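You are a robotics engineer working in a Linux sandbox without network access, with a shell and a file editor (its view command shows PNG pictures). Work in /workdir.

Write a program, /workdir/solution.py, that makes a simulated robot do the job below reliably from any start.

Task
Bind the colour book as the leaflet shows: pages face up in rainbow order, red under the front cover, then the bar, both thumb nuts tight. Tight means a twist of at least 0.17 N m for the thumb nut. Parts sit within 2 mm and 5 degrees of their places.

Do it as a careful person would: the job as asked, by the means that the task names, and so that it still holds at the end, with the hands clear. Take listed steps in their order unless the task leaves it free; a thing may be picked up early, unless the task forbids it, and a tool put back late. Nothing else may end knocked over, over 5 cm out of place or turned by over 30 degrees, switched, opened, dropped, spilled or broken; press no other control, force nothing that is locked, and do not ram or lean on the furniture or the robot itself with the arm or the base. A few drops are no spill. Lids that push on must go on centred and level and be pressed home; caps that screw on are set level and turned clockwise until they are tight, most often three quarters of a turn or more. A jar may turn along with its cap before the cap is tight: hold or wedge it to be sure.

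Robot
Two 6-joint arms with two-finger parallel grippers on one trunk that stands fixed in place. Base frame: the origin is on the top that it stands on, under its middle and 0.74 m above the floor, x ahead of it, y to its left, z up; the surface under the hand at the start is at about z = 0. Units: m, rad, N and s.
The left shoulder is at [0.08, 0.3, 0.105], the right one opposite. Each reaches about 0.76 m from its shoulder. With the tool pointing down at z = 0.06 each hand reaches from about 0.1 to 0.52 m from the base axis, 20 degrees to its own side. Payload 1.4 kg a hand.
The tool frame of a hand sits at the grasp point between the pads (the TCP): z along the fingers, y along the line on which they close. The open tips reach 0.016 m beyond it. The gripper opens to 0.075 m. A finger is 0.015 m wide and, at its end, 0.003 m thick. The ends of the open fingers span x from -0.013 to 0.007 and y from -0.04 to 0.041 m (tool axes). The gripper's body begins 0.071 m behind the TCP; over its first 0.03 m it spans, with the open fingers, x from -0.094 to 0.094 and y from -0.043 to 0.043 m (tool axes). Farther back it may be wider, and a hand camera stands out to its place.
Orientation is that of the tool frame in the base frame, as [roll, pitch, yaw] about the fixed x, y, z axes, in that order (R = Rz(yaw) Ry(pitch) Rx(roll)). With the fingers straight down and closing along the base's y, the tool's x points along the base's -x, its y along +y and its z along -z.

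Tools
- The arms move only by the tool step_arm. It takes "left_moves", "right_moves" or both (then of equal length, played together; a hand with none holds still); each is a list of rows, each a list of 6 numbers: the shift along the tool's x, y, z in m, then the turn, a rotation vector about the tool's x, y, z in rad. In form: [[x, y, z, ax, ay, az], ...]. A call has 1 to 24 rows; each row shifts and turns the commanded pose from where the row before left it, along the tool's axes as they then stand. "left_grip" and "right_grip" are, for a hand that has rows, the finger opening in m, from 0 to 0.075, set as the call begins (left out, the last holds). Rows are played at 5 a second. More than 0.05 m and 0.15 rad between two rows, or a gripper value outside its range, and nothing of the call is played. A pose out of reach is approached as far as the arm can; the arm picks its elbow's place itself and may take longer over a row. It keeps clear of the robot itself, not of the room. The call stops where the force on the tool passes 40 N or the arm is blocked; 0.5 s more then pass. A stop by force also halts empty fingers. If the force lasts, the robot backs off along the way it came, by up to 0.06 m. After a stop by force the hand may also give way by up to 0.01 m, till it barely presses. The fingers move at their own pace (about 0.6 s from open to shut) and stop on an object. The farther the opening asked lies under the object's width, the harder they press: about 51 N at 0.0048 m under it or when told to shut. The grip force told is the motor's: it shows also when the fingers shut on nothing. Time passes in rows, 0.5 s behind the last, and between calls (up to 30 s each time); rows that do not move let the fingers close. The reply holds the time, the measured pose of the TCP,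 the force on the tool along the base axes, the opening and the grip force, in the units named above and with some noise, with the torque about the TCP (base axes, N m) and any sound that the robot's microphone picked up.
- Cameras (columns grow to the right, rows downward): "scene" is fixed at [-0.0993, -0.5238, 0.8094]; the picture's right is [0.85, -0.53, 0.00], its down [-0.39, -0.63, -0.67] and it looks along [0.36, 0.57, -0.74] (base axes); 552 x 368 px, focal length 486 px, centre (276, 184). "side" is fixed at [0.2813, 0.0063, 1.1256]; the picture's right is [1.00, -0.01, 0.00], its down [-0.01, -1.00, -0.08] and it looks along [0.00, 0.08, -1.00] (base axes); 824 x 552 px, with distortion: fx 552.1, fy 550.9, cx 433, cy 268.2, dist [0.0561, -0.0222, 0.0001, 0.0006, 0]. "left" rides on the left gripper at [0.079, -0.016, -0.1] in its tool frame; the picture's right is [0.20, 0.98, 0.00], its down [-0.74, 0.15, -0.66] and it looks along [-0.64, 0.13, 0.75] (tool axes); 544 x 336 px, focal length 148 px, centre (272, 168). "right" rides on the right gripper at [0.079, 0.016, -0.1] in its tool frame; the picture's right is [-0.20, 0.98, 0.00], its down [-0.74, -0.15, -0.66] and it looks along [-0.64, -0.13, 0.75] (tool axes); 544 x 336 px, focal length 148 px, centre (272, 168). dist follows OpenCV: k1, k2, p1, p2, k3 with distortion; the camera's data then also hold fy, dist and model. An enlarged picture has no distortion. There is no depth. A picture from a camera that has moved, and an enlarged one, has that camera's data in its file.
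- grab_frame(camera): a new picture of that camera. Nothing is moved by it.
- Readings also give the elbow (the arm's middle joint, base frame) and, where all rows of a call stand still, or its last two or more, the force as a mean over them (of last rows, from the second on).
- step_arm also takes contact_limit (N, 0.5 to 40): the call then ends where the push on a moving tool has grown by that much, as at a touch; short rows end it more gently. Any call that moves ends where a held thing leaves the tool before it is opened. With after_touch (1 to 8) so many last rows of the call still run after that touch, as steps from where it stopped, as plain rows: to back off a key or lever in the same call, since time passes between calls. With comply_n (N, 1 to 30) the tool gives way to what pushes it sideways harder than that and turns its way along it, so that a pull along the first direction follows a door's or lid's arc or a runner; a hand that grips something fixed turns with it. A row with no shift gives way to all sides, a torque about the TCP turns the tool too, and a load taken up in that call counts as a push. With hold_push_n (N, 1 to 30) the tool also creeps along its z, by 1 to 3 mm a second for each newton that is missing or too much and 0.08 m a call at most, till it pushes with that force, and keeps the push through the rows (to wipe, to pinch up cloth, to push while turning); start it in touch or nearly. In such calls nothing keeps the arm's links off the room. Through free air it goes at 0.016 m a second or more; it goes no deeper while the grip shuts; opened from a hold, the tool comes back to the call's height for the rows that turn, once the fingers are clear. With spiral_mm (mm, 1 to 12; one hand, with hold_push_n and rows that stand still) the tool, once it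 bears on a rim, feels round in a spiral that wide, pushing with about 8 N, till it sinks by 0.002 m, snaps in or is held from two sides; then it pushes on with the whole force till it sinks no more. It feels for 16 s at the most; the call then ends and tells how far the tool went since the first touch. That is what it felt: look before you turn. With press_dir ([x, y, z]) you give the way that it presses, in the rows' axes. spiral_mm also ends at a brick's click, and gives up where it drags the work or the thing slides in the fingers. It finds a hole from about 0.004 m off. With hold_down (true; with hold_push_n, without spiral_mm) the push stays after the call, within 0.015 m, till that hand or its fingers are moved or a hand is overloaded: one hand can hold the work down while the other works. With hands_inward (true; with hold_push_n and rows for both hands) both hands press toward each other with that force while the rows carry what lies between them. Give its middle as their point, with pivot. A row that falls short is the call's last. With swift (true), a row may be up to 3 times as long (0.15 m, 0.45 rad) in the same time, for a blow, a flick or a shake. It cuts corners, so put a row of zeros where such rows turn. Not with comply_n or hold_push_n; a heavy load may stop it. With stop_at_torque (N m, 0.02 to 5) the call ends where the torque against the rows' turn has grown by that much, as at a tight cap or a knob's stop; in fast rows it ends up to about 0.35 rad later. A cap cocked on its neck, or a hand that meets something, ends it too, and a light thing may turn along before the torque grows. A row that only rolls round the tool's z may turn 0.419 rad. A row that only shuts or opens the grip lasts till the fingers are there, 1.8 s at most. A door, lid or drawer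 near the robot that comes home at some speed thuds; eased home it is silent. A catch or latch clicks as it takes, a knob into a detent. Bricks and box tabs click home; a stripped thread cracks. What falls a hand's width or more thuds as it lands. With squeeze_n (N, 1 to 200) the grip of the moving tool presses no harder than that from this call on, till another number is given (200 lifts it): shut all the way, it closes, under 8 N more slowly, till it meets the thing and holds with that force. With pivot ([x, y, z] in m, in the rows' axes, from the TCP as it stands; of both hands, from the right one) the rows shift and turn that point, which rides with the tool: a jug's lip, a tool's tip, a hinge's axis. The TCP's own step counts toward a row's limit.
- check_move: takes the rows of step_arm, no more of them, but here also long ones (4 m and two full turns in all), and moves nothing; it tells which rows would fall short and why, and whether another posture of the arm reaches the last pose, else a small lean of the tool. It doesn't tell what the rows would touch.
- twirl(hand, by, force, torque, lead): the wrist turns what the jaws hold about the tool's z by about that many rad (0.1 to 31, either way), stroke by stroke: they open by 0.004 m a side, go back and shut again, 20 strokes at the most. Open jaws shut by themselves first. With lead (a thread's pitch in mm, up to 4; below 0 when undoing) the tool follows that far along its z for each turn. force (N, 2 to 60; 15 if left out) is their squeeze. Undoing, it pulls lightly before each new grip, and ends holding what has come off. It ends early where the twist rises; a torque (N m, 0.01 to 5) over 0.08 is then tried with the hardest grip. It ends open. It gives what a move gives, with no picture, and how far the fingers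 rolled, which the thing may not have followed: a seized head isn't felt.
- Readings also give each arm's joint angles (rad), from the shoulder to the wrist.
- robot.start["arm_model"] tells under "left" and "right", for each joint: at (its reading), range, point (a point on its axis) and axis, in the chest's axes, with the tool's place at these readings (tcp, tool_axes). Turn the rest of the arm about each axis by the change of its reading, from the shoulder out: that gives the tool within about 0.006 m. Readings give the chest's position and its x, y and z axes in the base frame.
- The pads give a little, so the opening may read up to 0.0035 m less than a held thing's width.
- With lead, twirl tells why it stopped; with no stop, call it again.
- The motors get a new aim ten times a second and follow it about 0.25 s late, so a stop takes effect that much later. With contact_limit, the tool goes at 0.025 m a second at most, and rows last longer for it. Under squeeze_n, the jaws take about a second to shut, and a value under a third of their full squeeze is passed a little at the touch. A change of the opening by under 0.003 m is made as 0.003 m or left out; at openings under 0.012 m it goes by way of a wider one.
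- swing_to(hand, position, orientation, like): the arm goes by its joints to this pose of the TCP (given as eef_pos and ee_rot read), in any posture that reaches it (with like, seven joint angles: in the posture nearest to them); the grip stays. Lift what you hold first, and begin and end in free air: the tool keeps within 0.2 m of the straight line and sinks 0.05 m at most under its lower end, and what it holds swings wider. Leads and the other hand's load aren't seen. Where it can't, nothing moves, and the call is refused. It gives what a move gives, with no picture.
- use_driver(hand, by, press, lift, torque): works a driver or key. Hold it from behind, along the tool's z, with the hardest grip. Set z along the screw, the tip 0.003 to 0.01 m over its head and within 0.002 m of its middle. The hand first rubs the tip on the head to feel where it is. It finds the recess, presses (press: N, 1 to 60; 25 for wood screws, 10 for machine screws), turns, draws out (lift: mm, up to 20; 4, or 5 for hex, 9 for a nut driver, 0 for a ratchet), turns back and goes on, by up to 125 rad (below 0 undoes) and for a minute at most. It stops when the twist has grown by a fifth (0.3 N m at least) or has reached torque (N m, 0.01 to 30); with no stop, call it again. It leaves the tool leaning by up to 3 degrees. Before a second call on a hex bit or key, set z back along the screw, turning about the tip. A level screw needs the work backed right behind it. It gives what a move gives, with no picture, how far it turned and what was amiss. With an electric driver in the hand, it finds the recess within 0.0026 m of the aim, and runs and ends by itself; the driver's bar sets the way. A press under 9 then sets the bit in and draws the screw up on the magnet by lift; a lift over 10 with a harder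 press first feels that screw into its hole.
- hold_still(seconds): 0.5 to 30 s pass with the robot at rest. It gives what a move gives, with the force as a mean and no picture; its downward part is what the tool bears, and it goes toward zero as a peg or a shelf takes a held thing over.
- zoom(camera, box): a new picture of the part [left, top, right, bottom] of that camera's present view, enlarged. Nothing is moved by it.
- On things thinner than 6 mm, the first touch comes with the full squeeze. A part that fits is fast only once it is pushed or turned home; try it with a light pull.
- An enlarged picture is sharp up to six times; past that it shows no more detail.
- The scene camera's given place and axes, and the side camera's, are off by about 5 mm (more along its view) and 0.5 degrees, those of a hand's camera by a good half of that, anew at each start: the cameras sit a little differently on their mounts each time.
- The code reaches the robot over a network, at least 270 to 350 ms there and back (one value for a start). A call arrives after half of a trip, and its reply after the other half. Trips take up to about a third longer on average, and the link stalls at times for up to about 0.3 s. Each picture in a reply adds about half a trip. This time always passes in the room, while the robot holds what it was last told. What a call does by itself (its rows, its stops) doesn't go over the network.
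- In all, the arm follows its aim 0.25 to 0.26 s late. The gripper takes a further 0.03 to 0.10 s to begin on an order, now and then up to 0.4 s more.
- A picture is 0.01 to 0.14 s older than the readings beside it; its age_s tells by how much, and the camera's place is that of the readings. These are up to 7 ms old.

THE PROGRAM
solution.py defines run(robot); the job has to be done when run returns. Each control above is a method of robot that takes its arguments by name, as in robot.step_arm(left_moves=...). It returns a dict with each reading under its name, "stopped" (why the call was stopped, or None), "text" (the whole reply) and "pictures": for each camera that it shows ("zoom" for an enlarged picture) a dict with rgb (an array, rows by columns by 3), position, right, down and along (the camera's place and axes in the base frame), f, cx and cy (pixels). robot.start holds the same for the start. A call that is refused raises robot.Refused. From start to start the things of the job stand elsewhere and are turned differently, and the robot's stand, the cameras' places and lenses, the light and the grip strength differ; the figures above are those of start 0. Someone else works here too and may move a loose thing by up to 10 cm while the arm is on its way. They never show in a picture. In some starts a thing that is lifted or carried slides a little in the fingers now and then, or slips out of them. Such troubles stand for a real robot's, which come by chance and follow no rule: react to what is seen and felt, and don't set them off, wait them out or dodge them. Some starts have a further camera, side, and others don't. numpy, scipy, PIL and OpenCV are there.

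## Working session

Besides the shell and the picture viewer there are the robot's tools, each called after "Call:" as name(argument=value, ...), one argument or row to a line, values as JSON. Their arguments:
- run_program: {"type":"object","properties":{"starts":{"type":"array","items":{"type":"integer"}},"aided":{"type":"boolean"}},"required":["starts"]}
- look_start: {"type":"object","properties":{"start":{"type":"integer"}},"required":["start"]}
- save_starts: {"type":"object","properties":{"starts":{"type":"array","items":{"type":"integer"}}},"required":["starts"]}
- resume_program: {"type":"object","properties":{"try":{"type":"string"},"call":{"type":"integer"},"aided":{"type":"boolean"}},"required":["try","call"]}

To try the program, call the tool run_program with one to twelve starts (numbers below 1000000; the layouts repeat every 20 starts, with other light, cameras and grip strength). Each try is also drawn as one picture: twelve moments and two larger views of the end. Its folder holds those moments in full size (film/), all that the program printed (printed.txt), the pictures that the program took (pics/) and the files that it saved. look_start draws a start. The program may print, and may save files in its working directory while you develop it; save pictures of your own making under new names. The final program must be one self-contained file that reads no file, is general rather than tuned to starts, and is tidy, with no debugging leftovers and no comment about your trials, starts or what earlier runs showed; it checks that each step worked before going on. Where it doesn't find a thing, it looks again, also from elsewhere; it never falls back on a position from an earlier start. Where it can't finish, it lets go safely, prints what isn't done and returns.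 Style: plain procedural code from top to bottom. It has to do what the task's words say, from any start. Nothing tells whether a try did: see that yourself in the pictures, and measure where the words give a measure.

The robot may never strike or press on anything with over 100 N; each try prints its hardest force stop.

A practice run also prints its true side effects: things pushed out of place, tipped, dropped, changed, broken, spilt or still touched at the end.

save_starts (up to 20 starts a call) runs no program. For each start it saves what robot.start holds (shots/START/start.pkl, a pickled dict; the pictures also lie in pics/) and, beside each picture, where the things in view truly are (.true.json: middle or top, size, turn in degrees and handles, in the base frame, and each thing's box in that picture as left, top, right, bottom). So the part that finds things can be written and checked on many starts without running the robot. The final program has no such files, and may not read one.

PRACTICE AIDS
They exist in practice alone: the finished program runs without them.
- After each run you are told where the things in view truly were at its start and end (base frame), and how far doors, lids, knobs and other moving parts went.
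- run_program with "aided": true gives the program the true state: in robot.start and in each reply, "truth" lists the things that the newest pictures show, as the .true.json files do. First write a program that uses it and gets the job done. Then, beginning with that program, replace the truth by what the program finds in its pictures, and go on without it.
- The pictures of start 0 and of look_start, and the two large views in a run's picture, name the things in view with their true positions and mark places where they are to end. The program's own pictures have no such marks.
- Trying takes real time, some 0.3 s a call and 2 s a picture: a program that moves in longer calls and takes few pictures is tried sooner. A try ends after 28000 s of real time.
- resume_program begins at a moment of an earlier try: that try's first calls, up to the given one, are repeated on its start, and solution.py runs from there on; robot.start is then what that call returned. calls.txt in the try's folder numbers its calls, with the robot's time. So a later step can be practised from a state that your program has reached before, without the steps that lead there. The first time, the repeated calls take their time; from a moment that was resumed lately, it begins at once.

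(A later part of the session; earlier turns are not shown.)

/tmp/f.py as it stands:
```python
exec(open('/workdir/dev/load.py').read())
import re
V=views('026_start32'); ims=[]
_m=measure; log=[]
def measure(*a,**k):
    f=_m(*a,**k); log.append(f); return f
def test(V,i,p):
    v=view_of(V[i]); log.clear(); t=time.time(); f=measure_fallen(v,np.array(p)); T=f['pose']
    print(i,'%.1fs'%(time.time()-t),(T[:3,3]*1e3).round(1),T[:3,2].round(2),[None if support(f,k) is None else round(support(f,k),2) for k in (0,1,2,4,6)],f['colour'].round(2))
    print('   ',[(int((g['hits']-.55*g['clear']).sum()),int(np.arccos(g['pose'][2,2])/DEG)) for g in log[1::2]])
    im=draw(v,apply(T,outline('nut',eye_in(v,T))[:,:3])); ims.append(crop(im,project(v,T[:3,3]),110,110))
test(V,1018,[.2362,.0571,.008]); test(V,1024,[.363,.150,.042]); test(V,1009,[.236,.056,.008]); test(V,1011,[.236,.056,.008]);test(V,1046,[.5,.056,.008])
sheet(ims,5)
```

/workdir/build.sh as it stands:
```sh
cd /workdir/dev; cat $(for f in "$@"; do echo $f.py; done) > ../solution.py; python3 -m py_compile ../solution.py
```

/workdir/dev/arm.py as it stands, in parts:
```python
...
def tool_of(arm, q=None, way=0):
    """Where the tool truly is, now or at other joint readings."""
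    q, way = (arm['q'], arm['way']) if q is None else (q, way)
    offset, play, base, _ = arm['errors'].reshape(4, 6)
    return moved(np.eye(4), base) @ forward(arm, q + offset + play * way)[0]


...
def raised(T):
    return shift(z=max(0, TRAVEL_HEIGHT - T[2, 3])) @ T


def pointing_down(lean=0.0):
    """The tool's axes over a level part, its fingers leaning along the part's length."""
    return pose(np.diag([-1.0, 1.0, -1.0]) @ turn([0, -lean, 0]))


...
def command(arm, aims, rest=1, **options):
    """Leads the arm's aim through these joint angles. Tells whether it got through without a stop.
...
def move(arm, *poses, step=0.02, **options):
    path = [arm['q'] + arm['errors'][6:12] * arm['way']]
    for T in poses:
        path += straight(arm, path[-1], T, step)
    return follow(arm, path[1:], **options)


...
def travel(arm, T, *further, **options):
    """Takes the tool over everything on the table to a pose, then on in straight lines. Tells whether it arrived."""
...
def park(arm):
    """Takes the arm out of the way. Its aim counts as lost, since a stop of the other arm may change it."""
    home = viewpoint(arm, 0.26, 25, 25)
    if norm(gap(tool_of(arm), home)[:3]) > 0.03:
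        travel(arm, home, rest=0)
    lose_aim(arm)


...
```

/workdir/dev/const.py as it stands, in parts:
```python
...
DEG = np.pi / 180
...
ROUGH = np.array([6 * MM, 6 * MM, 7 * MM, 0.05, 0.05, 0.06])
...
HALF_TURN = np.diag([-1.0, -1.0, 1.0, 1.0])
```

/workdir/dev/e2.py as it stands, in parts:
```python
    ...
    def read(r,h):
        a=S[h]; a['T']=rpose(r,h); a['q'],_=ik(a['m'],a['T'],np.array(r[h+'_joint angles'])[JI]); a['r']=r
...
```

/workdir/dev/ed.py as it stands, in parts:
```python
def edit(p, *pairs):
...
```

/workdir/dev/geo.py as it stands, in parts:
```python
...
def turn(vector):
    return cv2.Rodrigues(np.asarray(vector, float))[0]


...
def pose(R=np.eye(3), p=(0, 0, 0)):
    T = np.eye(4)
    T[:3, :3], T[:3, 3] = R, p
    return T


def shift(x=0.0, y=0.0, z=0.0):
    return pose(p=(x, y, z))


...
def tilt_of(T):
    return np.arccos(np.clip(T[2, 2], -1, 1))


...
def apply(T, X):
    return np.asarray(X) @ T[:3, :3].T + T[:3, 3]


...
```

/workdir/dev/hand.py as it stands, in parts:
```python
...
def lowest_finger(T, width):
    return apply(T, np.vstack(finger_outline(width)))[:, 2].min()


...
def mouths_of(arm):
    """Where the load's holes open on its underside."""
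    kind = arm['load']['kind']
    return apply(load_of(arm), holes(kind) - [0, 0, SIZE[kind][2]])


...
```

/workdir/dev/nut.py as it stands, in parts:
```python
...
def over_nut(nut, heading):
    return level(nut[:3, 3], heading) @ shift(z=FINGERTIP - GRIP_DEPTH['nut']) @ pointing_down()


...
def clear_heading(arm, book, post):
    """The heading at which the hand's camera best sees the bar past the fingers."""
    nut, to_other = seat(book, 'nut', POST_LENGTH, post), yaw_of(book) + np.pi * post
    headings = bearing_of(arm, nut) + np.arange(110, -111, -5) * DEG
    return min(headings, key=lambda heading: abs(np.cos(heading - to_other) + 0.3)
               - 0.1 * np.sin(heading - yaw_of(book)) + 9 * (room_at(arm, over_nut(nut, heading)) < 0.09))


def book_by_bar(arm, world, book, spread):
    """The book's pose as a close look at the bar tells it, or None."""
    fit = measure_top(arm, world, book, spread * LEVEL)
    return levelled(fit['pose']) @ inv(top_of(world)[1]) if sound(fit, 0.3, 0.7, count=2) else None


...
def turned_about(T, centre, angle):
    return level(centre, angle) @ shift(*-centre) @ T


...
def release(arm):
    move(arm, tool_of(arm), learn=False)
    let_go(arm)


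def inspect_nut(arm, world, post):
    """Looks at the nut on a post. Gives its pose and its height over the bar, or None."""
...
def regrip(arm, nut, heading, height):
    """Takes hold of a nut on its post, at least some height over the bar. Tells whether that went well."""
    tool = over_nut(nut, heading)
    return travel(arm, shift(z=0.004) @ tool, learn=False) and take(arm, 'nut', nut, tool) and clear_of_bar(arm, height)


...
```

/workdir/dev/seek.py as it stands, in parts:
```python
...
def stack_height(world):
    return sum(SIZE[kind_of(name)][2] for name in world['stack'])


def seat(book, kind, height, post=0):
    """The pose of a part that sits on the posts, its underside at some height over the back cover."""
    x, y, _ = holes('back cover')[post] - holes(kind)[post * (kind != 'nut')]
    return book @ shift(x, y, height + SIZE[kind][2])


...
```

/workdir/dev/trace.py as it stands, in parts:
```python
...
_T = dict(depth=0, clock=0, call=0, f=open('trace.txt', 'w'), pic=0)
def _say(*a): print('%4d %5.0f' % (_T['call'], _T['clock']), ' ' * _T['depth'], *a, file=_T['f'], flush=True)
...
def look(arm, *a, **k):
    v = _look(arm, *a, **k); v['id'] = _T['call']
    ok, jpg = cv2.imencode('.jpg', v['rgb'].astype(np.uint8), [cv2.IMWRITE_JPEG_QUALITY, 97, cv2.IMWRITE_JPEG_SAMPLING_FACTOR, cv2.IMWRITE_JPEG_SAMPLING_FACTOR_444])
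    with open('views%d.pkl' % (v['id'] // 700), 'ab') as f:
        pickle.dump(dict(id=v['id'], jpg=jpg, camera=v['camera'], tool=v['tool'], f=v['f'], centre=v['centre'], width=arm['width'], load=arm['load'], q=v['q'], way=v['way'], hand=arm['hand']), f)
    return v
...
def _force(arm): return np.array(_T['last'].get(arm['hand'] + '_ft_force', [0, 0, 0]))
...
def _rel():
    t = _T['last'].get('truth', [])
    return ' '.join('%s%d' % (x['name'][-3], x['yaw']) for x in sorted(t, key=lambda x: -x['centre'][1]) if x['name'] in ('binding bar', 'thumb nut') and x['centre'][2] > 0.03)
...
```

```bash
cd /workdir && cat dev/trace.py dev/e13.py dev/e15.py dev/e16.py dev/embed.py dev/t.sh dev/geo.py
```

```text
# ---- development tracing
import pickle, time
np.set_printoptions(precision=1, suppress=True, linewidth=220)
_T = dict(depth=0, clock=0, call=0, f=open('trace.txt', 'w'), pic=0)
def _say(*a): print('%4d %5.0f' % (_T['call'], _T['clock']), ' ' * _T['depth'], *a, file=_T['f'], flush=True)
def _p(T): return '(%.1f %.1f %.1f y%.1f t%.1f)' % (*T[:3, 3] * 1e3, yaw_of(T) / DEG, tilt_of(T) / DEG)
def _s(x):
    if isinstance(x, dict):
        if 'hand' in x: return x['hand'][0].upper()
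        if 'sides' in x: return 'fit[%s %s s%s h%.2f hs%s c(%.0f %.2f %.2f)]' % (x['kind'], _p(x['pose']), [round(v, 2) for v in x['sides']], x['holes'], '%.2f' % (support(x, 4, 5) or 0), *x['colour'])
        if 'found' in x: return 'posts[%s %s n%s]' % (_p(x['pose']), [round(v, 2) for v in x['found']], [int((x['clear'] & (x['numbers'] % 2 == i)).sum()) for i in (0, 1)])
        if 'rgb' in x: return 'v%s' % x.get('id')
        return ''
    if isinstance(x, np.ndarray): return _p(x) if x.shape == (4, 4) else str(x * 1e3) if x.size <= 6 and x.ndim == 1 else ''
    if isinstance(x, (list, tuple)): return '[' + ' '.join(_s(v) for v in x[:9]) + ']'
    if callable(x): return ''
    if isinstance(x, float): return '%.4f' % x
    return str(x)
def _wrap(name, enter=False, after=None, args=True):
    f = globals()[name]
    def g(*a, **k):
        text = ' '.join(_s(v) for v in a) if args else ''
        if enter: _say('>', name, text); _T['depth'] += 1
        try: r = f(*a, **k)
        finally: _T['depth'] -= enter
        _say('<' if enter else ' ', name, '' if enter else text, '=', _s(r), after(r, *a) if after else '')
        return r
    globals()[name] = g
class _Robot:
    def __init__(s, robot): s.r = robot; s.start = robot.start; s.Refused = robot.Refused
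    def __getattr__(s, n):
        def call(**k):
            r = getattr(s.r, n)(**k); _T['call'] += 1; _T['clock'] = r.get('clock', _T['clock']); _T['last'] = r
            if r.get('stopped'): _say('STOP', n, r['stopped'])
            odd = [l[:150] for l in r['text'].split('\n') if l.strip() and not l.startswith(('left_', 'right_', 'chest', 'clock', 'left joints allow', 'right joints allow', 'stopped'))]
            if odd and n not in ('zoom', 'grab_frame'): _say('TEXT', odd[:3])
            if n == 'twirl': _say('TWIRL', k, [l for l in r['text'].split('\n') if not l.startswith(('left_', 'right_', 'chest', 'clock'))])
            return r
        return call
_look = look
def look(arm, *a, **k):
    v = _look(arm, *a, **k); v['id'] = _T['call']
    ok, jpg = cv2.imencode('.jpg', v['rgb'].astype(np.uint8), [cv2.IMWRITE_JPEG_QUALITY, 97, cv2.IMWRITE_JPEG_SAMPLING_FACTOR, cv2.IMWRITE_JPEG_SAMPLING_FACTOR_444])
    with open('views%d.pkl' % (v['id'] // 700), 'ab') as f:
        pickle.dump(dict(id=v['id'], jpg=jpg, camera=v['camera'], tool=v['tool'], f=v['f'], centre=v['centre'], width=arm['width'], load=arm['load'], q=v['q'], way=v['way'], hand=arm['hand']), f)
    return v
def _truth(*names): return [(t['name'][-5:], t['centre'], t.get('yaw'), t.get('tilt')) for t in _T['last'].get('truth', []) if any(n in t['name'] for n in names)]
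def _force(arm): return np.array(_T['last'].get(arm['hand'] + '_ft_force', [0, 0, 0]))
def _z(r, arm, *a): return ('z %s' % (mouths_of(arm)[:, 2] * 1e3) if arm['load'] else 'tool %s' % _p(tool_of(arm))) + ' F%s' % _force(arm)
for _n in ('survey', 'scan', 'find', 'pick', 'relay', 'fetch', 'add_layer', 'sight_posts', 'slide_on', 'pass_rim', 'inspect_book', 'set_back', 'add_nut', 'run_down', 'slide_book', 'tighten', 'hold_book', 'turn_till_tight', 'set_on', 'lies_on_stack', 'back_off', 'tip_nut'):
    if _n in globals(): _wrap(_n, True)
_measure = measure
def _fallen(*a, f=measure_fallen):
    g = globals(); m, g['measure'] = g['measure'], _measure
    try: return f(*a)
    finally: g['measure'] = m
measure_fallen = _fallen
_wrap('measure_fallen'); _wrap('measure'); _wrap('measure_posts'); _wrap('set_aim')
_wrap('calibrate_mount', after=lambda r, arm: gap(arm['mount'], arm['given mount'])[:3] * 1e3)
_wrap('calibrate', after=lambda r, arm, *a: (len(arm['sightings']), (arm['errors'] * 1e3).round().astype(int).tolist()))
_wrap('name_marks', args=False, after=lambda r, arms, w: ' '.join(k + _p(v) for k, v in w.items() if isinstance(v, np.ndarray)))
_wrap('check_load', after=lambda r, arm, *a: arm['load'] and _p(inv(pointing_down()) @ arm['load']['pose']) + ' w%.1f ' % (arm['width'] * 1e3) + _z(r, arm))
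for _n in ('lower_shoulder',): _wrap(_n, after=_z)
def _m(r, arm, *a): return '' if r is None else 'M %s' % ((mouths_of(arm) - tips_of(r)[:len(mouths_of(arm))]).ravel() * 1e3)
for _n in ('tip_through_hole', 'tips_in_holes'): _wrap(_n, after=_m, args=False)
def _rel():
    t = _T['last'].get('truth', [])
    return ' '.join('%s%d' % (x['name'][-3], x['yaw']) for x in sorted(t, key=lambda x: -x['centre'][1]) if x['name'] in ('binding bar', 'thumb nut') and x['centre'][2] > 0.03)
_wrap('turn_nut', args=False, after=lambda r, arm, tool, c, a, b, p, s: 'to %.2f press %.0f raw %.2f lag %.1f w%.1f F%s %s %s' % (b, p, arm['twist'], (arm['aims'] - arm['q'])[5] * 1e3, arm['width'] * 1e3, _force(arm), _p(tool_of(arm)), _rel()))
_wrap('running_stroke', args=False, after=lambda r, arm, t, span: 'span %.2f h %.2f seated %s' % (span, t['height'] * 1e3, t['seated']))
_wrap('tightening_stroke', args=False)
_wrap('bearing_between', args=False, after=lambda r, arm, other: '%.1f deg helper %s F%s' % (r / DEG, _p(tool_of(other)), _force(other)))
_wrap('plan_hold', args=False, after=lambda r, *a: r and 'axis %s headings %.0f..%.0f' % (r[1][:3, 2] * 100, r[3][0] / DEG, r[3][-1] / DEG))
_wrap('comes_along', args=False); _wrap('inspect_nut', args=False); _wrap('sight_tip', args=False); _wrap('clear_of_bar', args=False)
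_wrap('book_by_bar', args=False, after=lambda r, arm, *a: '' if r is None or not arm['load'] else 'M %s' % (min(mouths_of(arm) - tips_of(r), key=norm) * 1e3))
_wrap('move', after=lambda r, arm, *a: (gap(tool_of(arm), a[-1]) * 1e3, _force(arm)))
_wrap('travel', after=lambda r, arm, *a: gap(tool_of(arm), a[-1]) * 1e3)
def _keep(name):
    f = globals()[name]
    def g(arms, world, *a):
        _save(arms, world, (name,) + a)
        return f(arms, world, *a)
    globals()[name] = g
def _save(arms, world, at):
    pictures = {h: {k: (np.zeros((336, 544, 0)) if k == 'rgb' else v) for k, v in arms[0]['robot'].start['pictures'][h].items()} for h in ('left', 'right')}
    with open('states.pkl', 'ab') as f:
        pickle.dump(dict(call=_T['call'], clock=_T['clock'], arms=[{k: v for k, v in arm.items() if k not in ('robot', 'sightings', 'reply')} for arm in arms], world=world, pictures=pictures, at=at), f)
    _say('STATE', at)
for _n in ('add_layer', 'add_nut', 'tighten'):
    if _n in globals(): _keep(_n)
_run = run
def run(robot):
    try:
        robot = _Robot(robot)
        if robot.start['clock'] < 1: return _run(robot)
        import base64, zlib
        states = pickle.loads(zlib.decompress(base64.b64decode(_STATES)))
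        state = min(states, key=lambda s: abs(s['clock'] - robot.start['clock']))
        _T['call'], _T['clock'], _T['last'] = state['call'], robot.start['clock'], robot.start
        _say('RESUME', state['at'], state['clock'], list(robot.start))
        first, robot.start = robot.start, dict(robot.start, pictures=state['pictures'])
        for arm in state['arms']:
            arm['robot'] = robot; arm.setdefault('twists', [])
            if state['at'] == 'end': take_reading(arm, first); lose_aim(arm)
        state['world'].setdefault('threads', {}); state['world'].setdefault('book height', 0.005)
        globals().get('experiment', globals().get('bind'))(state['arms'], state['world'])
    except Exception:
        import traceback; _say(traceback.format_exc()); print(traceback.format_exc()[-600:])


def wedge(arm, world):
    book = world['book']
    travel(arm, raised(over_nut(seat(book, 'nut', stack_height(world), 1), clear_heading(arm, book, 1))), right_grip=0.075)
    book = book_by_bar(arm, world, book, ROUGH)
    tool = book @ shift(0.058, -0.033, 0.001) @ pose(turn([40 * DEG, 0, 0])) @ HALF_TURN @ shift(z=0.0157) @ pointing_down()
    _say('OVER wedge', room_at(arm, tool), tool[:3, 2] * 100)
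    travel(arm, shift(z=0.035) @ tool, tool, learn=False, right_grip=0.0)
    _say('OVER wedge low', lowest_finger(tool_of(arm), 0), _force(arm))


def probe(arm, world, post, step, n, press, heading):
    nut = world['nut pose']
    tool = over_nut(nut, heading)
    travel(arm, shift(z=0.004) @ tool, learn=False, **opening_for(arm, 'nut'))
    take(arm, 'nut', nut, tool); check_load(arm)
    tool, centre = tool_of(arm), mouths_of(arm)[0]
    for k in range(0, n):
        if not move(arm, turned_about(tool, centre, -step * k), learn=False, push=press): break
        r = [arm['twist']]
        for _ in range(2): command(arm, []); r.append(arm['twist'])
        F, G = _force(arm), _T['last']['left_gripper_force']
        look(arm)
        tr = {t[0] + str(t[1][2] > 0.03): t[2] for t in _truth('bar', 'nut')}
        _say('OVER', k, 'raw %.3f lag %.1f' % (np.mean(r), (arm['aims'] - arm['q'])[5] * 1e3), F, 'G%.0f w%.1f z%.1f hand %.1f' % (G, arm['width'] * 1e3, tool_of(arm)[2, 3] * 1e3, heading_of(tool_of(arm)) / DEG),
             'nut', tr.get('b nutTrue'), 'bar', tr.get('g barTrue'), 'rel', tr.get('b nutTrue', 0) - tr.get('g barTrue', 0))
    check_load(arm)
    if arm['load']: world['nut pose'] = levelled(load_of(arm))
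    release_nut(arm)


def experiment(arms, world):
    L, R = arms
    make_way(arms, L)
    world['nut pose'], height = inspect_nut(L, world, 0)
    _say('OVER free', np.median(L['twists']), height)
    make_way(arms, R)
    wedge(R, world)
    probe(L, world, 0, 0.08, 16, 3, 30 * DEG)
    probe(L, world, 0, 0.08, 16, 3, 30 * DEG)
    probe(L, world, 0, 0.08, 16, 3, -60 * DEG)
    probe(L, world, 0, 0.15, 20, 3, 30 * DEG)


def experiment(arms, world):
    global TIGHT
    world['home'] = level(world['book'][:3, 3], -90 * DEG)
    add_nut(arms, world, 1)
    tighten(arms, world, 0)
    tighten(arms, world, 1)
    _say('OVER again')
    tighten(arms, world, 0)
    TIGHT = 0.7
    _say('OVER more')
    plan = set_up_hold(arms, world, 1); helper, hold, arm, headings = plan
    park(helper); seen = inspect_nut(arm, world, 1); park(arm)
    hold_book(helper, hold, 22)
    for k in range(3):
        regrip(arm, seen[0], headings[0], 0)
        r = tightening_stroke(arm, helper, headings[0] - headings[-1], bearing_between(arm, helper))
        release(arm)
        if r != 'turned': break
    park(arm); move(helper, tool_of(helper), learn=False); travel(helper, way_in(helper, hold))
    slide_book(arms, world, np.eye(4))
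    clear_hands(arms, world)


def experiment(arms, world):
    helper, hold, arm, headings = set_up_hold(arms, world, 0)
    park(helper); nut, _ = inspect_nut(arm, world, 0)
    yaw = max((t for t in _T['last']['truth'] if t['name'] == 'thumb nut'), key=lambda t: t['centre'][1])['yaw']
    park(arm)
    hold_book(helper, hold, 5)
    heading = (yaw + 21 + 10) % 45 - 10
    regrip(arm, nut, heading * DEG, 0)
    tool, centre, S = tool_of(arm), mouths_of(arm)[0], dict(a=0)

    def go(step, n, press, top=0.5):
        for k in range(n):
            S['a'] += step
            move(arm, turned_about(tool, centre, -S['a']), learn=False, push=press)
            r = arm['twist']; command(arm, []); r = (r + arm['twist']) / 2
            t = [int(x[1:]) for x in _rel().split()]
            _say('OVER', 'a %.0f raw %.2f' % (S['a'] / DEG, r), _force(arm), 'H%.0f' % _force(helper)[2], 'w%.1f z%.1f t%.1f' % (arm['width'] * 1e3, tool_of(arm)[2, 3] * 1e3, 180 - tilt_of(tool_of(arm)) / DEG), 'bar', t[1], 'rel', (t[0] - t[1] + 180) % 360 - 180)
            if abs(r) > top: break

    def cycle(press):
        a = S['a']
        go(0.07, 5, press); go(-0.12, 8, press); go((a - S['a']) / 5, 5, press)

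    _say('OVER hold 5'); cycle(0)
    _say('OVER hold 5 press 15'); cycle(15)
    go(0, 1, 0)
    for f in (9, 14): move(helper, hold, learn=False, push=f)
    _say('OVER hold 14'); cycle(0)
    for f in (9, 4): move(helper, hold, learn=False, push=f)
    _say('OVER hold 4'); go(0.15, 15, 0)
    release(arm)
import sys,pickle,zlib,base64
out=[]
for a in sys.argv[1:]:
    run,call=a.split(':'); S=[]
    with open(f'/workdir/runs/{run}/states.pkl','rb') as f:
        while True:
            try: S.append(pickle.load(f))
            except EOFError: break
    s=min(S,key=lambda s:abs(s['call']-int(call))); print(run,s['call'],s['clock'],s['at']); out.append(s)
open('/workdir/solution.py','a').write('_STATES = %r\n'%base64.b64encode(zlib.compress(pickle.dumps(out))))
# t.sh run from to [exclude pattern] [width]
awk -v a=$2 -v b=$3 '$1>=a && $1<=b' /workdir/runs/$1/trace.txt | grep -v -E "${4:-ZZZ}" | sed 's/array//g; s/F\[0 0 0\]//; s/\([ [(-]\)0\.\([0-9]\)/\1.\2/g; s/, / /g' | tr -s ' ' | cut -c1-${5:-190}


# ---------------------------------------------------------------- poses

def turn(vector):
    return cv2.Rodrigues(np.asarray(vector, float))[0]


def turn_of(R):
    return Rotation.from_matrix(R).as_rotvec()


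def pose(R=np.eye(3), p=(0, 0, 0)):
    T = np.eye(4)
    T[:3, :3], T[:3, 3] = R, p
    return T


def shift(x=0.0, y=0.0, z=0.0):
    return pose(p=(x, y, z))


def level(p, yaw):
    return pose(turn([0, 0, yaw]), p)


def tilted(angle):
    return pose(turn([0, angle, 0]))


def yaw_of(T):
    return np.arctan2(T[1, 0], T[0, 0])


def tilt_of(T):
    return np.arccos(np.clip(T[2, 2], -1, 1))


def wrap(angle):
    return (angle + np.pi) % (2 * np.pi) - np.pi


def apply(T, X):
    return np.asarray(X) @ T[:3, :3].T + T[:3, 3]


def gap(A, B):
    """The shift and turn, in base axes, that lead from pose B to pose A."""
    return np.r_[A[:3, 3] - B[:3, 3], turn_of(A[:3, :3] @ B[:3, :3].T)]


def moved(T, d):
    return pose(turn(d[3:]) @ T[:3, :3], T[:3, 3] + d[:3])


def distance(A, B):
    return norm((A - B)[:2, 3])


def levelled(T):
    return level(T[:3, 3], yaw_of(T))
```

```bash
cd /workdir && ls runs | tail -8; sh dev/t.sh 037_start45 0 9999 | grep OVER | cut -d' ' -f4- | cut -c1-90
```

```text
030_start0
031_start51
032_start51
033_start45
034_start45
035_start0
036_start45
037_start45
hold 5
a 4 raw .39 [-4.6 3. .8] H8 w22.4 z55.4 t1.1 bar -115 rel 51
a 8 raw .42 [-7.7 4.9 -.7] H7 w22.4 z56.0 t0.7 bar -118 rel 51
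a 12 raw .52 [-5.8 5.7 .6] H7 w22.4 z55.6 t0.2 bar -120 rel 50
a 5 raw -.24 [ 4.2 -4.3 .3] H7 w22.1 z56.1 t0.4 bar -119 rel 51
a -2 raw -.33 [ 5.9 -5.4 .8] H7 w22.1 z56.1 t1.5 bar -115 rel 51
a -9 raw -.42 [ 6.1 -6.2 1.9] H6 w22.4 z56.0 t2.5 bar -111 rel 52
a -15 raw -.45 [ 3.7 -5.6 .3] H7 w22.4 z56.0 t3.4 bar -107 rel 54
a -22 raw -.51 [ 4.9 -5.5 2.9] H6 w22.4 z56.2 t4.5 bar -103 rel 56
a -18 raw -.03 [-11.6 5.5 -1. ] H6 w22.4 z55.6 t3.8 bar -106 rel 57
a -13 raw -.01 [-10.8 6.7 -1.1] H6 w22.4 z55.6 t2.8 bar -109 rel 56
a -9 raw .24 [-6.6 6.3 1. ] H5 w22.4 z55.7 t2.2 bar -111 rel 56
a -4 raw .31 [-7.6 6.5 -1. ] H6 w22.1 z55.5 t1.4 bar -113 rel 56
a 0 raw .40 [-3.7 4. .5] H6 w22.1 z55.4 t0.5 bar -116 rel 56
hold 5 press 15
a 4 raw .55 [-4.4 4.2 12.9] H7 w22.4 z53.1 t0.7 bar -116 rel 54
a -3 raw -.34 [ 6.5 -5.4 12.4] H6 w22.1 z53.0 t0.1 bar -116 rel 54
a -10 raw -.57 [ 4.7 -3.8 12.3] H7 w22.4 z52.8 t0.6 bar -116 rel 57
a -8 raw -.15 [-6.5 3.2 11.8] H6 w22.4 z52.5 t1.0 bar -115 rel 57
a -6 raw .23 [ 3.7 -3.4 9.2] H7 w22.4 z52.8 t1.0 bar -115 rel 57
a -4 raw .30 [ 1.3 -2.4 7.9] H6 w22.1 z52.6 t0.8 bar -116 rel 57
a -2 raw .39 [-6.5 2.8 8.2] H6 w22.1 z51.7 t0.6 bar -116 rel 57
a 0 raw .42 [-4.3 5.2 12.3] H6 w22.1 z52.5 t0.9 bar -116 rel 56
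a 0 raw .26 [ 6.6 -3.1 -.6] H6 w22.1 z55.2 t0.8 bar -116 rel 55
hold 14
a 4 raw .53 [-2.7 1.1 -2.9] H9 w22.4 z54.3 t0.4 bar -117 rel 55
a -3 raw -.27 [ 8.2 -5.7 .5] H8 w22.1 z54.9 t0.5 bar -116 rel 55
a -10 raw -.36 [ 7.9 -4.7 .9] H9 w22.4 z55.1 t1.5 bar -113 rel 56
a -17 raw -.46 [ 6. -4.9 -.4] H8 w22.4 z54.6 t2.1 bar -110 rel 58
a -23 raw -.51 [ 5.1 -3.4 .1] H9 w22.4 z54.8 t2.7 bar -107 rel 61
a -19 raw .07 [-10.2 5.7 -.2] H8 w22.4 z54.5 t2.6 bar -109 rel 62
a -14 raw .26 [-9.8 7.2 -1.5] H9 w22.4 z54.5 t2.2 bar -110 rel 61
a -9 raw .38 [-7.6 5.8 -.4] H9 w22.1 z54.7 t1.4 bar -112 rel 61
a -5 raw .48 [-6.1 4.9 -.1] H9 w22.4 z55.0 t0.9 bar -114 rel 60
a 0 raw .53 [-7.3 4.8 -1.8] H9 w22.4 z54.9 t0.5 bar -116 rel 58
hold 4
a 9 raw .46 [-5.6 5.1 -.8] H4 w22.4 z55.7 t1.3 bar -123 rel 56
a 17 raw .49 [-5.4 4.6 -2.3] H3 w22.4 z56.0 t2.7 bar -130 rel 55
a 26 raw .50 [-4. 4. -.3] H3 w22.4 z56.5 t3.9 bar -137 rel 54
a 34 raw .29 [1.9 0. 2.8] H1 w22.4 z54.8 t2.5 bar -134 rel 41
a 43 raw .26 [ 5.4 -2.8 1.5] H2 w22.4 z55.3 t2.4 bar -133 rel 31
a 52 raw .29 [ 9.9 -7.6 1.1] H3 w22.4 z55.0 t2.2 bar -133 rel 22
a 60 raw .28 [ 8.1 -6.3 -.7] H2 w22.4 z55.4 t2.2 bar -132 rel 13
a 69 raw .33 [10.7 -8.2 2. ] H3 w22.4 z55.3 t2.4 bar -132 rel 4
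a 77 raw .34 [10.3 -9.3 1.6] H3 w22.4 z55.4 t2.1 bar -132 rel -5
a 86 raw .38 [10.3 -8.5 1.6] H4 w22.4 z54.9 t2.3 bar -132 rel -13
a 95 raw .32 [10.2 -7.9 1.6] H2 w22.4 z55.0 t2.6 bar -133 rel -21
a 103 raw .36 [ 8.6 -7.9 .7] H2 w22.4 z55.0 t2.7 bar -133 rel -30
a 112 raw .38 [ 8.7 -8.5 1.5] H3 w22.4 z55.4 t3.2 bar -134 rel -37
a 120 raw .39 [ 8.3 -7.7 0. ] H3 w22.4 z55.7 t3.6 bar -135 rel -45
a 129 raw .41 [ 8.9 -7.7 .8] H4 w22.4 z55.9 t3.7 bar -136 rel -53
```

```bash
cd /workdir && sh dev/t.sh 034_start45 0 9999 | grep OVER | cut -d' ' -f4- | cut -c1-100; ls runs/037_start45; cat shots/0/*left*.true.json 2>/dev/null | head -c 600; ls shots/0
```

```text
OVER free .12 -.0005170405272890283
OVER wedge .4448749394363303 [ 61.5 -18.8 -76.6]
OVER wedge low .00666021237600321 [ 1.3 -.2 3.9]
OVER 0 raw -.013 lag -1.9 [-1.3 1.5 .7] G52 w23.8 z57.1 hand 29.7 nut -56.0 bar -108.0 rel 52.0
OVER 1 raw .157 lag -18.9 [-3.9 3.7 1.9] G52 w23.8 z56.7 hand 25.5 nut -60.0 bar -109.0 rel 49.0
OVER 2 raw .153 lag -16.6 [-7.8 5.3 1. ] G52 w23.8 z56.5 hand 20.8 nut -65.0 bar -109.0 rel 44.0
OVER 3 raw .153 lag -20.5 [-7. 4.5 1. ] G51 w23.8 z56.4 hand 16.4 nut -69.0 bar -109.0 rel 40.0
OVER 4 raw .160 lag -23.8 [-7.2 6.4 0. ] G52 w23.8 z56.7 hand 12.0 nut -73.0 bar -109.0 rel 36.0
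OVER 5 raw .157 lag -20.6 [-4. 4.3 2.8] G52 w23.8 z56.3 hand 7.2 nut -78.0 bar -110.0 rel 32.0
OVER 6 raw .167 lag -22.0 [-5.1 5.2 1.9] G52 w23.8 z56.5 hand 2.7 nut -82.0 bar -110.0 rel 28.0
OVER 7 raw .170 lag -25.2 [-5. 4.2 1.9] G52 w23.8 z56.4 hand -1.7 nut -87.0 bar -110.0 rel 23.0
OVER 8 raw .187 lag -22.7 [-6.1 4.3 2.1] G52 w23.8 z56.6 hand -6.4 nut -91.0 bar -110.0 rel 19.0
OVER 9 raw .173 lag -23.4 [-4.8 4. 1.7] G52 w23.8 z56.3 hand -11.0 nut -96.0 bar -110.0 rel 14.0
OVER 10 raw .163 lag -21.2 [-2.5 2.9 2.5] G52 w23.8 z56.5 hand -15.7 nut -101.0 bar -111.0 rel 10.0
OVER 11 raw .193 lag -24.4 [-5.5 5.4 -2.3] G52 w23.8 z56.9 hand -20.0 nut -105.0 bar -111.0 rel 6.0
OVER 12 raw .197 lag -25.0 [-6.7 6.4 0. ] G52 w23.8 z56.3 hand -24.6 nut -109.0 bar -111.0 rel 2.0
OVER 13 raw .180 lag -22.4 [.1 .8 3.3] G52 w23.8 z56.8 hand -29.3 nut -114.0 bar -111.0 rel -3.0
OVER 14 raw .197 lag -22.1 [-2.6 2.7 -.1] G52 w23.8 z56.9 hand -33.9 nut -118.0 bar -111.0 rel -7.0
OVER 15 raw .203 lag -21.9 [-7.4 6.8 .2] G52 w23.8 z56.3 hand -38.5 nut -123.0 bar -112.0 rel -11.0
OVER 0 raw -.013 lag -2.1 [ 1.1 -.7 2. ] G51 w22.7 z57.8 hand 29.6 nut -122.0 bar -111.0 rel -11.0
OVER 1 raw .200 lag -26.6 [-6.3 4.5 1.2] G52 w22.7 z57.0 hand 26.1 nut -126.0 bar -112.0 rel -14.0
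OVER 2 raw .207 lag -26.8 [-5.2 5. 1.3] G53 w22.7 z57.0 hand 21.5 nut -130.0 bar -113.0 rel -17.0
OVER 3 raw .210 lag -28.2 [-6.7 5.2 1.4] G52 w22.7 z56.9 hand 17.0 nut -135.0 bar -113.0 rel -22.0
OVER 4 raw .197 lag -28.7 [-2.4 2.3 2.5] G52 w22.7 z57.2 hand 12.5 nut -139.0 bar -113.0 rel -26.0
OVER 5 raw .213 lag -26.6 [-4.5 3.1 1.7] G52 w22.7 z57.0 hand 7.8 nut -144.0 bar -113.0 rel -31.0
OVER 6 raw .253 lag -29.0 [-6.8 6. 1. ] G52 w22.4 z56.7 hand 3.3 nut -149.0 bar -114.0 rel -35.0
OVER 7 raw .267 lag -25.7 [-7.4 6.4 .4] G52 w22.4 z56.8 hand -1.4 nut -154.0 bar -114.0 rel -40.0
OVER 8 raw .257 lag -24.3 [-6. 6.6 .5] G52 w22.4 z56.8 hand -6.0 nut -158.0 bar -115.0 rel -43.0
OVER 9 raw .237 lag -25.8 [-4.4 5.9 2.1] G52 w22.7 z56.8 hand -10.5 nut -163.0 bar -115.0 rel -48.0
OVER 10 raw .220 lag -24.5 [-5.4 6.1 .2] G52 w22.4 z56.9 hand -15.2 nut -167.0 bar -116.0 rel -51.0
OVER 11 raw .257 lag -27.4 [ 8.5 -4.5 3.1] G52 w22.4 z56.8 hand -19.6 nut -172.0 bar -116.0 rel -56.
12 raw .263 lag -26.8 [ .6 2.1 -.5] G52 w22.4 z56.5 hand -24.2 nut -177.0 bar -116.0 rel -61.0
13 raw .243 lag -23.1 [-1.5 3.1 -1.1] G52 w22.4 z56.2 hand -29.0 nut 179.0 bar -116.0 rel 295.0
14 raw .250 lag -26.1 [-4.4 7.1 1. ] G52 w22.4 z57.1 hand -33.4 nut 174.0 bar -118.0 rel 292.0
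15 raw .263 lag -27.2 [ 6.1 -2.8 5.2] G52 w22.4 z57.9 hand -37.9 nut 170.0 bar -118.0 rel 288.0
0 raw -.027 lag -1.1 [-2.9 2.9 -.3] G53 w23.8 z58.0 hand -60.0 nut 170.0 bar -117.0 rel 287.0
1 raw .247 lag -24.7 [ 8.6 -8.1 4.3] G52 w23.8 z57.1 hand -63.8 nut 167.0 bar -118.0 rel 285.0
2 raw .243 lag -25.1 [ 7.1 -7.1 2.1] G52 w23.5 z57.1 hand -68.3 nut 165.0 bar -119.0 rel 284.0
3 raw .230 lag -20.1 [ 7.6 -7.2 4.8] G52 w23.5 z56.7 hand -73.1 nut 163.0 bar -119.0 rel 282.0
4 raw .167 lag -20.1 [ 8.2 -5.9 3.8] G52 w23.0 z56.8 hand -77.7 nut 163.0 bar -119.0 rel 282.0
5 raw .137 lag -13.6 [ 9. -7.4 4.5] G52 w22.4 z56.9 hand -82.7 nut 163.0 bar -119.0 rel 282.0
6 raw .247 lag -22.4 [ 8.4 -6.6 4.2] G52 w22.1 z56.9 hand -86.8 nut 161.0 bar -119.0 rel 280.0
7 raw .287 lag -24.1 [ 8.8 -7.2 4.4] G52 w22.1 z56.9 hand -91.3 nut 157.0 bar -120.0 rel 277.0
8 raw .260 lag -24.4 [ 7.2 -5.4 1.8] G52 w22.1 z57.3 hand -95.9 nut 153.0 bar -121.0 rel 274.0
9 raw .280 lag -22.4 [ 8.2 -7.8 4.5] G52 w22.1 z57.1 hand -100.5 nut 148.0 bar -121.0 rel 269.0
10 raw .293 lag -23.5 [ 8.5 -7.1 4.3] G52 w22.1 z57.2 hand -105.0 nut 144.0 bar -122.0 rel 266.0
11 raw .270 lag -25.9 [ 8.5 -7.4 4.6] G52 w22.1 z57.4 hand -109.5 nut 139.0 bar -122.0 rel 261.0
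12 raw .300 lag -31.2 [ 8. -7.4 3.9] G52 w22.1 z57.3 hand -113.9 nut 135.0 bar -123.0 rel 258.0
13 raw .367 lag -26.6 [ 7.4 -6.8 3.6] G53 w22.1 z57.5 hand -118.7 nut 130.0 bar -123.0 rel 253.0
14 raw .353 lag -26.1 [ 8.1 -7.6 5. ] G52 w22.1 z57.3 hand -123.3 nut 126.0 bar -124.0 rel 250.0
15 raw .367 lag -23.5 [ 8.4 -6.8 3.5] G52 w22.1 z57.4 hand -127.9 nut 121.0 bar -124.0 rel 245.0
0 raw .020 lag -.5 [ 2.2 -2.2 3.7] G52 w23.8 z58.1 hand 29.9 nut 123.0 bar -122.0 rel 245.0
1 raw .303 lag -39.1 [-6. 5. 1.7] G52 w23.5 z57.0 hand 23.1 nut 121.0 bar -125.0 rel 246.0
2 raw .103 lag -18.0 [-4.3 4. 2.1] G52 w22.7 z56.8 hand 13.2 nut 121.0 bar -124.0 rel 245.0
3 raw .337 lag -37.1 [-7. 6.6 .1] G51 w22.1 z57.2 hand 5.9 nut 119.0 bar -125.0 rel 244.0
4 raw .633 lag -77.6 [-4.8 4.7 -.2] G52 w22.1 z57.3 hand -.5 nut 114.0 bar -129.0 rel 243.0
5 raw .777 lag -98.1 [-7.3 2.8 -.2] G52 w22.4 z59.1 hand -8.3 nut 108.0 bar -136.0 rel 244.0
6 raw .763 lag -100.1 [-.2 -.9 4.3] G52 w23.0 z58.8 hand -16.8 nut 106.0 bar -137.0 rel 243.0
7 raw .547 lag -66.2 [-5.3 1.7 1.3] G52 w23.8 z57.7 hand -27.4 nut 106.0 bar -137.0 rel 243.0
8 raw .360 lag -45.1 [ 6.8 -6.3 6.5] G53 w23.5 z57.8 hand -37.3 nut 107.0 bar -137.0 rel 244.0
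9 raw .347 lag -42.3 [ 4. -3.7 4.1] G52 w22.1 z57.4 hand -45.7 nut 112.0 bar -132.0 rel 244.0
10 raw .763 lag -82.8 [ 10.5 -10.3 3.8] G52 w22.4 z57.1 hand -51.9 nut 110.0 bar -134.0 rel 244.0
11 raw .797 lag -84.0 [ 8.4 -8. 2.4] G52 w23.0 z56.6 hand -60.6 nut 106.0 bar -137.0 rel 243.0
12 raw .577 lag -59.8 [ 9.5 -9.2 3.6] G52 w23.8 z56.2 hand -70.6 nut 106.0 bar -138.0 rel 244.0
13 raw .473 lag -43.8 [ 9.1 -10.5 4.1] G52 w23.8 z56.8 hand -80.1 nut 106.0 bar -138.0 rel 244.0
14 raw .193 lag -17.0 [ 8.9 -8.2 3.6] G52 w22.4 z56.4 hand -90.0 nut 111.0 bar -133.0 rel 244.0
15 raw .603 lag -57.1 [ 9.5 -9.1 3.5] G52 w22.4 z56.7 hand -96.0 nut 110.0 bar -134.0 rel 244.0
16 raw .660 lag -58.7 [ 7.4 -6.2 1.5] G52 w22.4 z58.3 hand -104.8 nut 106.0 bar -137.0 rel 243.0
17 raw .477 lag -40.0 [ 9.1 -8. 4. ] G52 w22.7 z59.5 hand -114.3 nut 105.0 bar -138.0 rel 243.0
calls.txt
film
film.png
pics
printed.txt
solution.py
trace.txt
views1.pkl
pics
start.pkl
```

```bash
cd /workdir && cat > dev/e17.py <<'EOF'


def wedge(arm, world):
    book = world['book']
    travel(arm, raised(over_nut(seat(book, 'nut', stack_height(world), 1), clear_heading(arm, book, 1))), right_grip=0.075)
    book = book_by_bar(arm, world, book, ROUGH)
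    tool = book @ shift(0.058, -0.033, 0.001) @ pose(turn([40 * DEG, 0, 0])) @ HALF_TURN @ shift(z=0.0157) @ pointing_down()
    travel(arm, shift(z=0.035) @ tool, tool, learn=False, right_grip=0.0)
    for f in (3, 6, 10, 14): move(arm, tool, learn=False, push=f)
    _say('OVER wedge low', lowest_finger(tool_of(arm), 0), _force(arm))


def experiment(arms, world):
    arm, helper = arms
    park(helper); nut, _ = inspect_nut(arm, world, 0)
    park(arm)
    wedge(helper, world)
    S = {}

    def grab():
        travel(arm, raised(over_nut(nut, 20 * DEG))); look(arm)
        t = max((t for t in _T['last']['truth'] if t['name'] == 'thumb nut'), key=lambda t: t['centre'][1])
        S.setdefault('c', np.array(t['centre']))
        d = np.array(t['centre']) - S['c']
        heading = (t['yaw'] + 21) % 45
        regrip(arm, shift(d[0], d[1]) @ nut, heading * DEG, 0)
        S.update(tool=tool_of(arm), centre=mouths_of(arm)[0], a=0)
        _say('OVER grab', heading, t)

    def go(step, n, press=0, top=0.55):
        for k in range(n):
            S['a'] += step
            move(arm, turned_about(S['tool'], S['centre'], -S['a']), learn=False, push=press)
            r = arm['twist']; command(arm, []); r = (r + arm['twist']) / 2
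            t = [int(x[1:]) for x in _rel().split()]
            _say('OVER', 'a %.0f raw %.2f' % (S['a'] / DEG, r), 'w%.1f z%.1f t%.1f' % (arm['width'] * 1e3, tool_of(arm)[2, 3] * 1e3, 180 - tilt_of(tool_of(arm)) / DEG), 'bar', t[1], 'rel', (t[0] - t[1] + 180) % 360 - 180)
            if abs(r) > top: return True

    for k in range(4):
        grab()
        if go(0.16, 10): break
        release(arm)
    _say('OVER back')
    go(-0.12, 10)
    _say('OVER forth')
    go(0.12, 14)
    release(arm)
EOF
sh build.sh const geo vis det arm seek hand nut trace e17 && python3 dev/embed.py 036_start45:1070
```

```text
036_start45 1070 1942.8 ('tighten', 0)
```

Call:
resume_program(
  try="036_start45",
  call=1070,
  aided=true,
)

```text
start 45: the program ran to its end; ended at 2067 s after 73 calls; force stops 0; side effects: none; picture: runs/038_start45/film.png
truly, at the start (base frame, m): back cover middle [0.347, -0.005, 0.024], turned -90.0 degrees; pink page middle [0.364, 0.222, 0.016], turned -1.0 degrees; purple page middle [0.39, -0.411, 0.016], turned 0.0 degrees; blue page middle [0.39, -0.159, 0.016], turned 0.0 degrees; green page middle [0.366, 0.39, 0.016], turned -1.0 degrees; yellow page middle [0.362, 0.138, 0.016], turned -1.0 degrees; orange page middle [0.39, -0.327, 0.016], turned 0.0 degrees; red page middle [0.365, 0.306, 0.016], turned -1.0 degrees; front cover middle [0.39, -0.243, 0.016], turned 0.0 degrees; binding bar middle [0.239, 0.216, 0.01], turned -91.0 degrees; thumb nut middle [0.265, -0.175, 0.012], turned 180.0 degrees; thumb nut middle [0.249, -0.254, 0.012], turned -29.0 degrees; right page board middle [0.35, -0.285, 0.007], turned -90.0 degrees; left page board middle [0.324, 0.265, 0.007], turned -91.0 degrees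; blue t-shirt middle [0.611, 0.389, 0.036], its own corners (two of the hem, then the upper outer ends) [[0.532, 0.385, 0.005], [0.604, 0.393, 0.005], [0.66, 0.291, 0.005], [0.556, 0.466, 0.005]], the middle of its top edge [0.695, 0.367, 0.009], 21% lying open; washing basket middle [0.608, 0.38, 0.03], turned -90.0 degrees
truly, at the end (base frame, m): back cover middle [0.306, 0.02, 0.024], turned -124.0 degrees; pink page middle [0.306, 0.02, 0.006], turned -124.0 degrees; purple page middle [0.306, 0.02, 0.009], turned -124.0 degrees; blue page middle [0.306, 0.02, 0.012], turned -124.0 degrees; green page middle [0.306, 0.02, 0.015], turned -124.0 degrees; yellow page middle [0.306, 0.02, 0.018], turned -124.0 degrees; orange page middle [0.306, 0.02, 0.021], turned -124.0 degrees; red page middle [0.306, 0.02, 0.024], turned -124.0 degrees; front cover middle [0.306, 0.02, 0.028], turned -124.0 degrees; binding bar middle [0.321, 0.011, 0.034], turned -124.0 degrees; thumb nut middle [0.348, 0.05, 0.044], turned -101.0 degrees; thumb nut middle [0.294, -0.03, 0.044], turned -149.0 degrees; left page board middle [0.325, 0.27, 0.007], turned -91.0 degrees; colour book leaflet middle [0.602, -0.028, 0.133], turned -87.0 degrees; right page board middle [0.35, -0.285, 0.007], turned -90.0 degrees; washing basket middle [0.608, 0.38, 0.03], turned -90.0 degrees
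```

```bash
cd /workdir && sh dev/t.sh 038_start45 0 9999 ZZZ 400 | grep OVER | cut -d' ' -f4- | cut -c1-300
```

```text
wedge low -.0008722780091890807 [.9 4. 9. ]
grab 4.0 {'name': 'thumb nut' 'centre': [.337 .061 .044] 'size': [.025 .025 .012] 'yaw': -62.0 'tilt': 0 'foot_top_z': [.038 .05]}
a 9 raw .41 w22.1 z58.4 t0.4 bar -119 rel 50
a 18 raw .40 w22.1 z59.2 t0.8 bar -121 rel 43
a 28 raw .48 w22.1 z59.5 t2.0 bar -124 rel 37
a 37 raw .57 w22.1 z59.2 t2.4 bar -124 rel 29
back
a 30 raw -.04 w22.1 z58.2 t0.9 bar -120 rel 29
a 23 raw -.08 w22.1 z58.1 t0.6 bar -113 rel 28
a 16 raw -.14 w22.1 z58.5 t1.1 bar -108 rel 29
a 9 raw -.10 w22.1 z58.1 t0.9 bar -101 rel 29
a 2 raw -.12 w22.1 z58.3 t0.7 bar -94 rel 29
a -5 raw -.07 w22.1 z58.2 t0.1 bar -87 rel 29
a -11 raw -.13 w22.1 z58.1 t0.2 bar -80 rel 29
a -18 raw -.14 w22.1 z58.1 t0.3 bar -73 rel 29
a -25 raw -.10 w22.1 z58.2 t0.3 bar -66 rel 29
a -32 raw -.08 w22.1 z58.0 t0.1 bar -59 rel 29
forth
a -25 raw .15 w22.1 z57.9 t0.4 bar -66 rel 29
a -18 raw .12 w22.1 z57.8 t0.3 bar -73 rel 29
a -11 raw .14 w22.1 z57.8 t0.4 bar -80 rel 29
a -5 raw .13 w22.1 z58.1 t0.4 bar -87 rel 29
a 2 raw .14 w22.1 z58.0 t0.6 bar -93 rel 29
a 9 raw .14 w22.1 z58.1 t0.7 bar -100 rel 29
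a 16 raw .10 w22.1 z57.9 t0.6 bar -108 rel 29
a 23 raw .17 w22.1 z57.9 t0.6 bar -114 rel 29
a 30 raw .35 w22.1 z58.3 t0.6 bar -119 rel 29
a 37 raw .51 w22.1 z59.6 t2.1 bar -123 rel 27
a 44 raw .62 w22.1 z59.0 t2.7 bar -124 rel 23
```

```bash
cd /workdir && python3 - <<'EOF'
import sys; sys.path.insert(0,'dev')
from ed import edit
edit('dev/e17.py' if False else 'e17.py' if False else 'e17', ) if False else None
s=open('dev/e17.py').read()
s=s.replace("""        if go(0.16, 10): break
        release(arm)
    _say('OVER back')
    go(-0.12, 10)
    _say('OVER forth')
    go(0.12, 14)
""","""        look(helper); look(helper, apply(world['book'], [[0.08, 0, 0], [0.02, 0, 0], [0.048, 0.018, 0.05]]))
        if go(0.16, 10): break
        release(arm)
    look(helper); look(helper, apply(world['book'], [[0.08, 0, 0], [0.02, 0, 0], [0.048, 0.018, 0.05]]))
""").replace("t['name'] == 'thumb nut')","t['name'] == 'thumb nut' and t['centre'][2] > 0.03)")
open('dev/e17.py','w').write(s)
EOF
cat dev/ed.py dev/load.py; sh build.sh const geo vis det arm seek hand nut trace e17 && python3 dev/embed.py 029_start45:861
```

```text
def edit(p, *pairs):
    p='/workdir/dev/'+p+'.py'; s=open(p).read()
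    for a,b in pairs:
        if isinstance(a,tuple):
            i=s.index(a[0]); a=s[i:s.index(a[1],i) if a[1] else None]
        assert s.count(a)==1,(p,a,s.count(a))
        s=s.replace(a,b)
    open(p,'w').write(s)
import pickle, json, glob, time
for _f in ('const','geo','vis','det','arm'): exec(open(f'/workdir/dev/{_f}.py').read())
np.set_printoptions(precision=3,suppress=True,linewidth=200)
def rpose(r,h): return pose(Rotation.from_euler('xyz',r[h+'_ee_rot']).as_matrix(),r[h+'_eef_pos'])
def draw(view,X,im=None,col=(0,255,255),k=1):
    if im is None: im=cv2.resize(view['rgb'],None,fx=k,fy=k,interpolation=cv2.INTER_CUBIC).clip(0,255).astype(np.uint8)
    for u in (project(view,X)+.5)*k-.5:
        if np.abs(u).max()<9000: cv2.circle(im,tuple(np.round(u).astype(int).tolist()),0 if k==1 else 1,col,-1)
    return im
def sheet(ims,n,f='/tmp/a.png'):
    ims=list(ims)+[np.zeros_like(ims[0])]*(-len(ims)%n)
    cv2.imwrite(f,np.vstack([np.hstack(ims[i:i+n]) for i in range(0,len(ims),n)])[:,:,::-1])
def things(s):
    th={}
    for f in glob.glob(f'/workdir/shots/{s}/pics/*.true.json'):
        for t in json.load(open(f))['things']: th[(t['name'],tuple(t['centre']))]=t
    return list(th.values())
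def start_of(s): return pickle.load(open(f'/workdir/shots/{s}/start.pkl','rb'))
def review(e,width=0.053):
    v=e['view']; p=dict(rgb=v['rgb'],f=v['f'],cx=v['centre'][0]+.5,cy=v['centre'][1]+.5)
    return make_view(p,v['camera'],v['tool'],e.get('width',width))
def crop(im,u,w,h):
    u=np.round(u).astype(int); im=np.pad(im,((h,h),(w,w),(0,0))); u=np.clip(u,0,[im.shape[1]-2*w,im.shape[0]-2*h])
    return im[u[1]:u[1]+2*h,u[0]:u[0]+2*w]
def views(run):
    out={}
    for name in glob.glob(f'/workdir/runs/{run}/views*.pkl'):
      with open(name,'rb') as f:
        while True:
            try: e=pickle.load(f)
            except EOFError: break
            out[e['id']]=e
    return out
def view_of(e):
    rgb=cv2.imdecode(e['jpg'],1).astype(np.float32)
    return dict(make_view(dict(rgb=rgb,f=e['f'],cx=e['centre'][0]+.5,cy=e['centre'][1]+.5),e['camera'],e['tool'],e['width']),q=e['q'],way=e['way'])
029_start45 861 1482.7 ('add_nut', 1)
```

Call:
resume_program(
  try="029_start45",
  call=861,
  aided=true,
)

```text
start 45: the program ran to its end; ended at 1552 s after 39 calls; force stops 0; side effects: none; picture: runs/039_start45/film.png
truly, at the start (base frame, m): back cover middle [0.347, -0.005, 0.024], turned -90.0 degrees; pink page middle [0.364, 0.222, 0.016], turned -1.0 degrees; purple page middle [0.39, -0.411, 0.016], turned 0.0 degrees; blue page middle [0.39, -0.159, 0.016], turned 0.0 degrees; green page middle [0.366, 0.39, 0.016], turned -1.0 degrees; yellow page middle [0.362, 0.138, 0.016], turned -1.0 degrees; orange page middle [0.39, -0.327, 0.016], turned 0.0 degrees; red page middle [0.365, 0.306, 0.016], turned -1.0 degrees; front cover middle [0.39, -0.243, 0.016], turned 0.0 degrees; binding bar middle [0.239, 0.216, 0.01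], turned -91.0 degrees; thumb nut middle [0.265, -0.175, 0.012], turned 180.0 degrees; thumb nut middle [0.249, -0.254, 0.012], turned -29.0 degrees; right page board middle [0.35, -0.285, 0.007], turned -90.0 degrees; left page board middle [0.324, 0.265, 0.007], turned -91.0 degrees; blue t-shirt middle [0.611, 0.389, 0.036], its own corners (two of the hem, then the upper outer ends) [[0.532, 0.385, 0.005], [0.604, 0.393, 0.005], [0.66, 0.291, 0.005], [0.556, 0.466, 0.005]], the middle of its top edge [0.695, 0.367, 0.009], 21% lying open; washing basket middle [0.608, 0.38, 0.03], turned -90.0 degrees
truly, at the end (base frame, m): back cover middle [0.312, 0.019, 0.024], turned -120.0 degrees; pink page middle [0.312, 0.019, 0.006], turned -120.0 degrees; purple page middle [0.312, 0.019, 0.009], turned -120.0 degrees; blue page middle [0.312, 0.019, 0.012], turned -120.0 degrees; green page middle [0.312, 0.02, 0.015], turned -120.0 degrees; yellow page middle [0.312, 0.019, 0.018], turned -120.0 degrees; orange page middle [0.312, 0.019, 0.021], turned -120.0 degrees; red page middle [0.312, 0.02, 0.024], turned -120.0 degrees; front cover middle [0.312, 0.02, 0.028], turned -120.0 degrees; binding bar middle [0.327, 0.011, 0.034], turned -120.0 degrees; thumb nut middle [0.351, 0.052, 0.044], turned -96.0 degrees; thumb nut middle [0.249, -0.254, 0.012], turned -29.0 degrees; left page board middle [0.325, 0.269, 0.007], turned -91.0 degrees; colour book leaflet middle [0.602, -0.028, 0.133], turned -87.0 degrees; right page board middle [0.35, -0.285, 0.007], turned -90.0 degrees; washing basket middle [0.608, 0.38, 0.03], turned -90.0 degrees
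```

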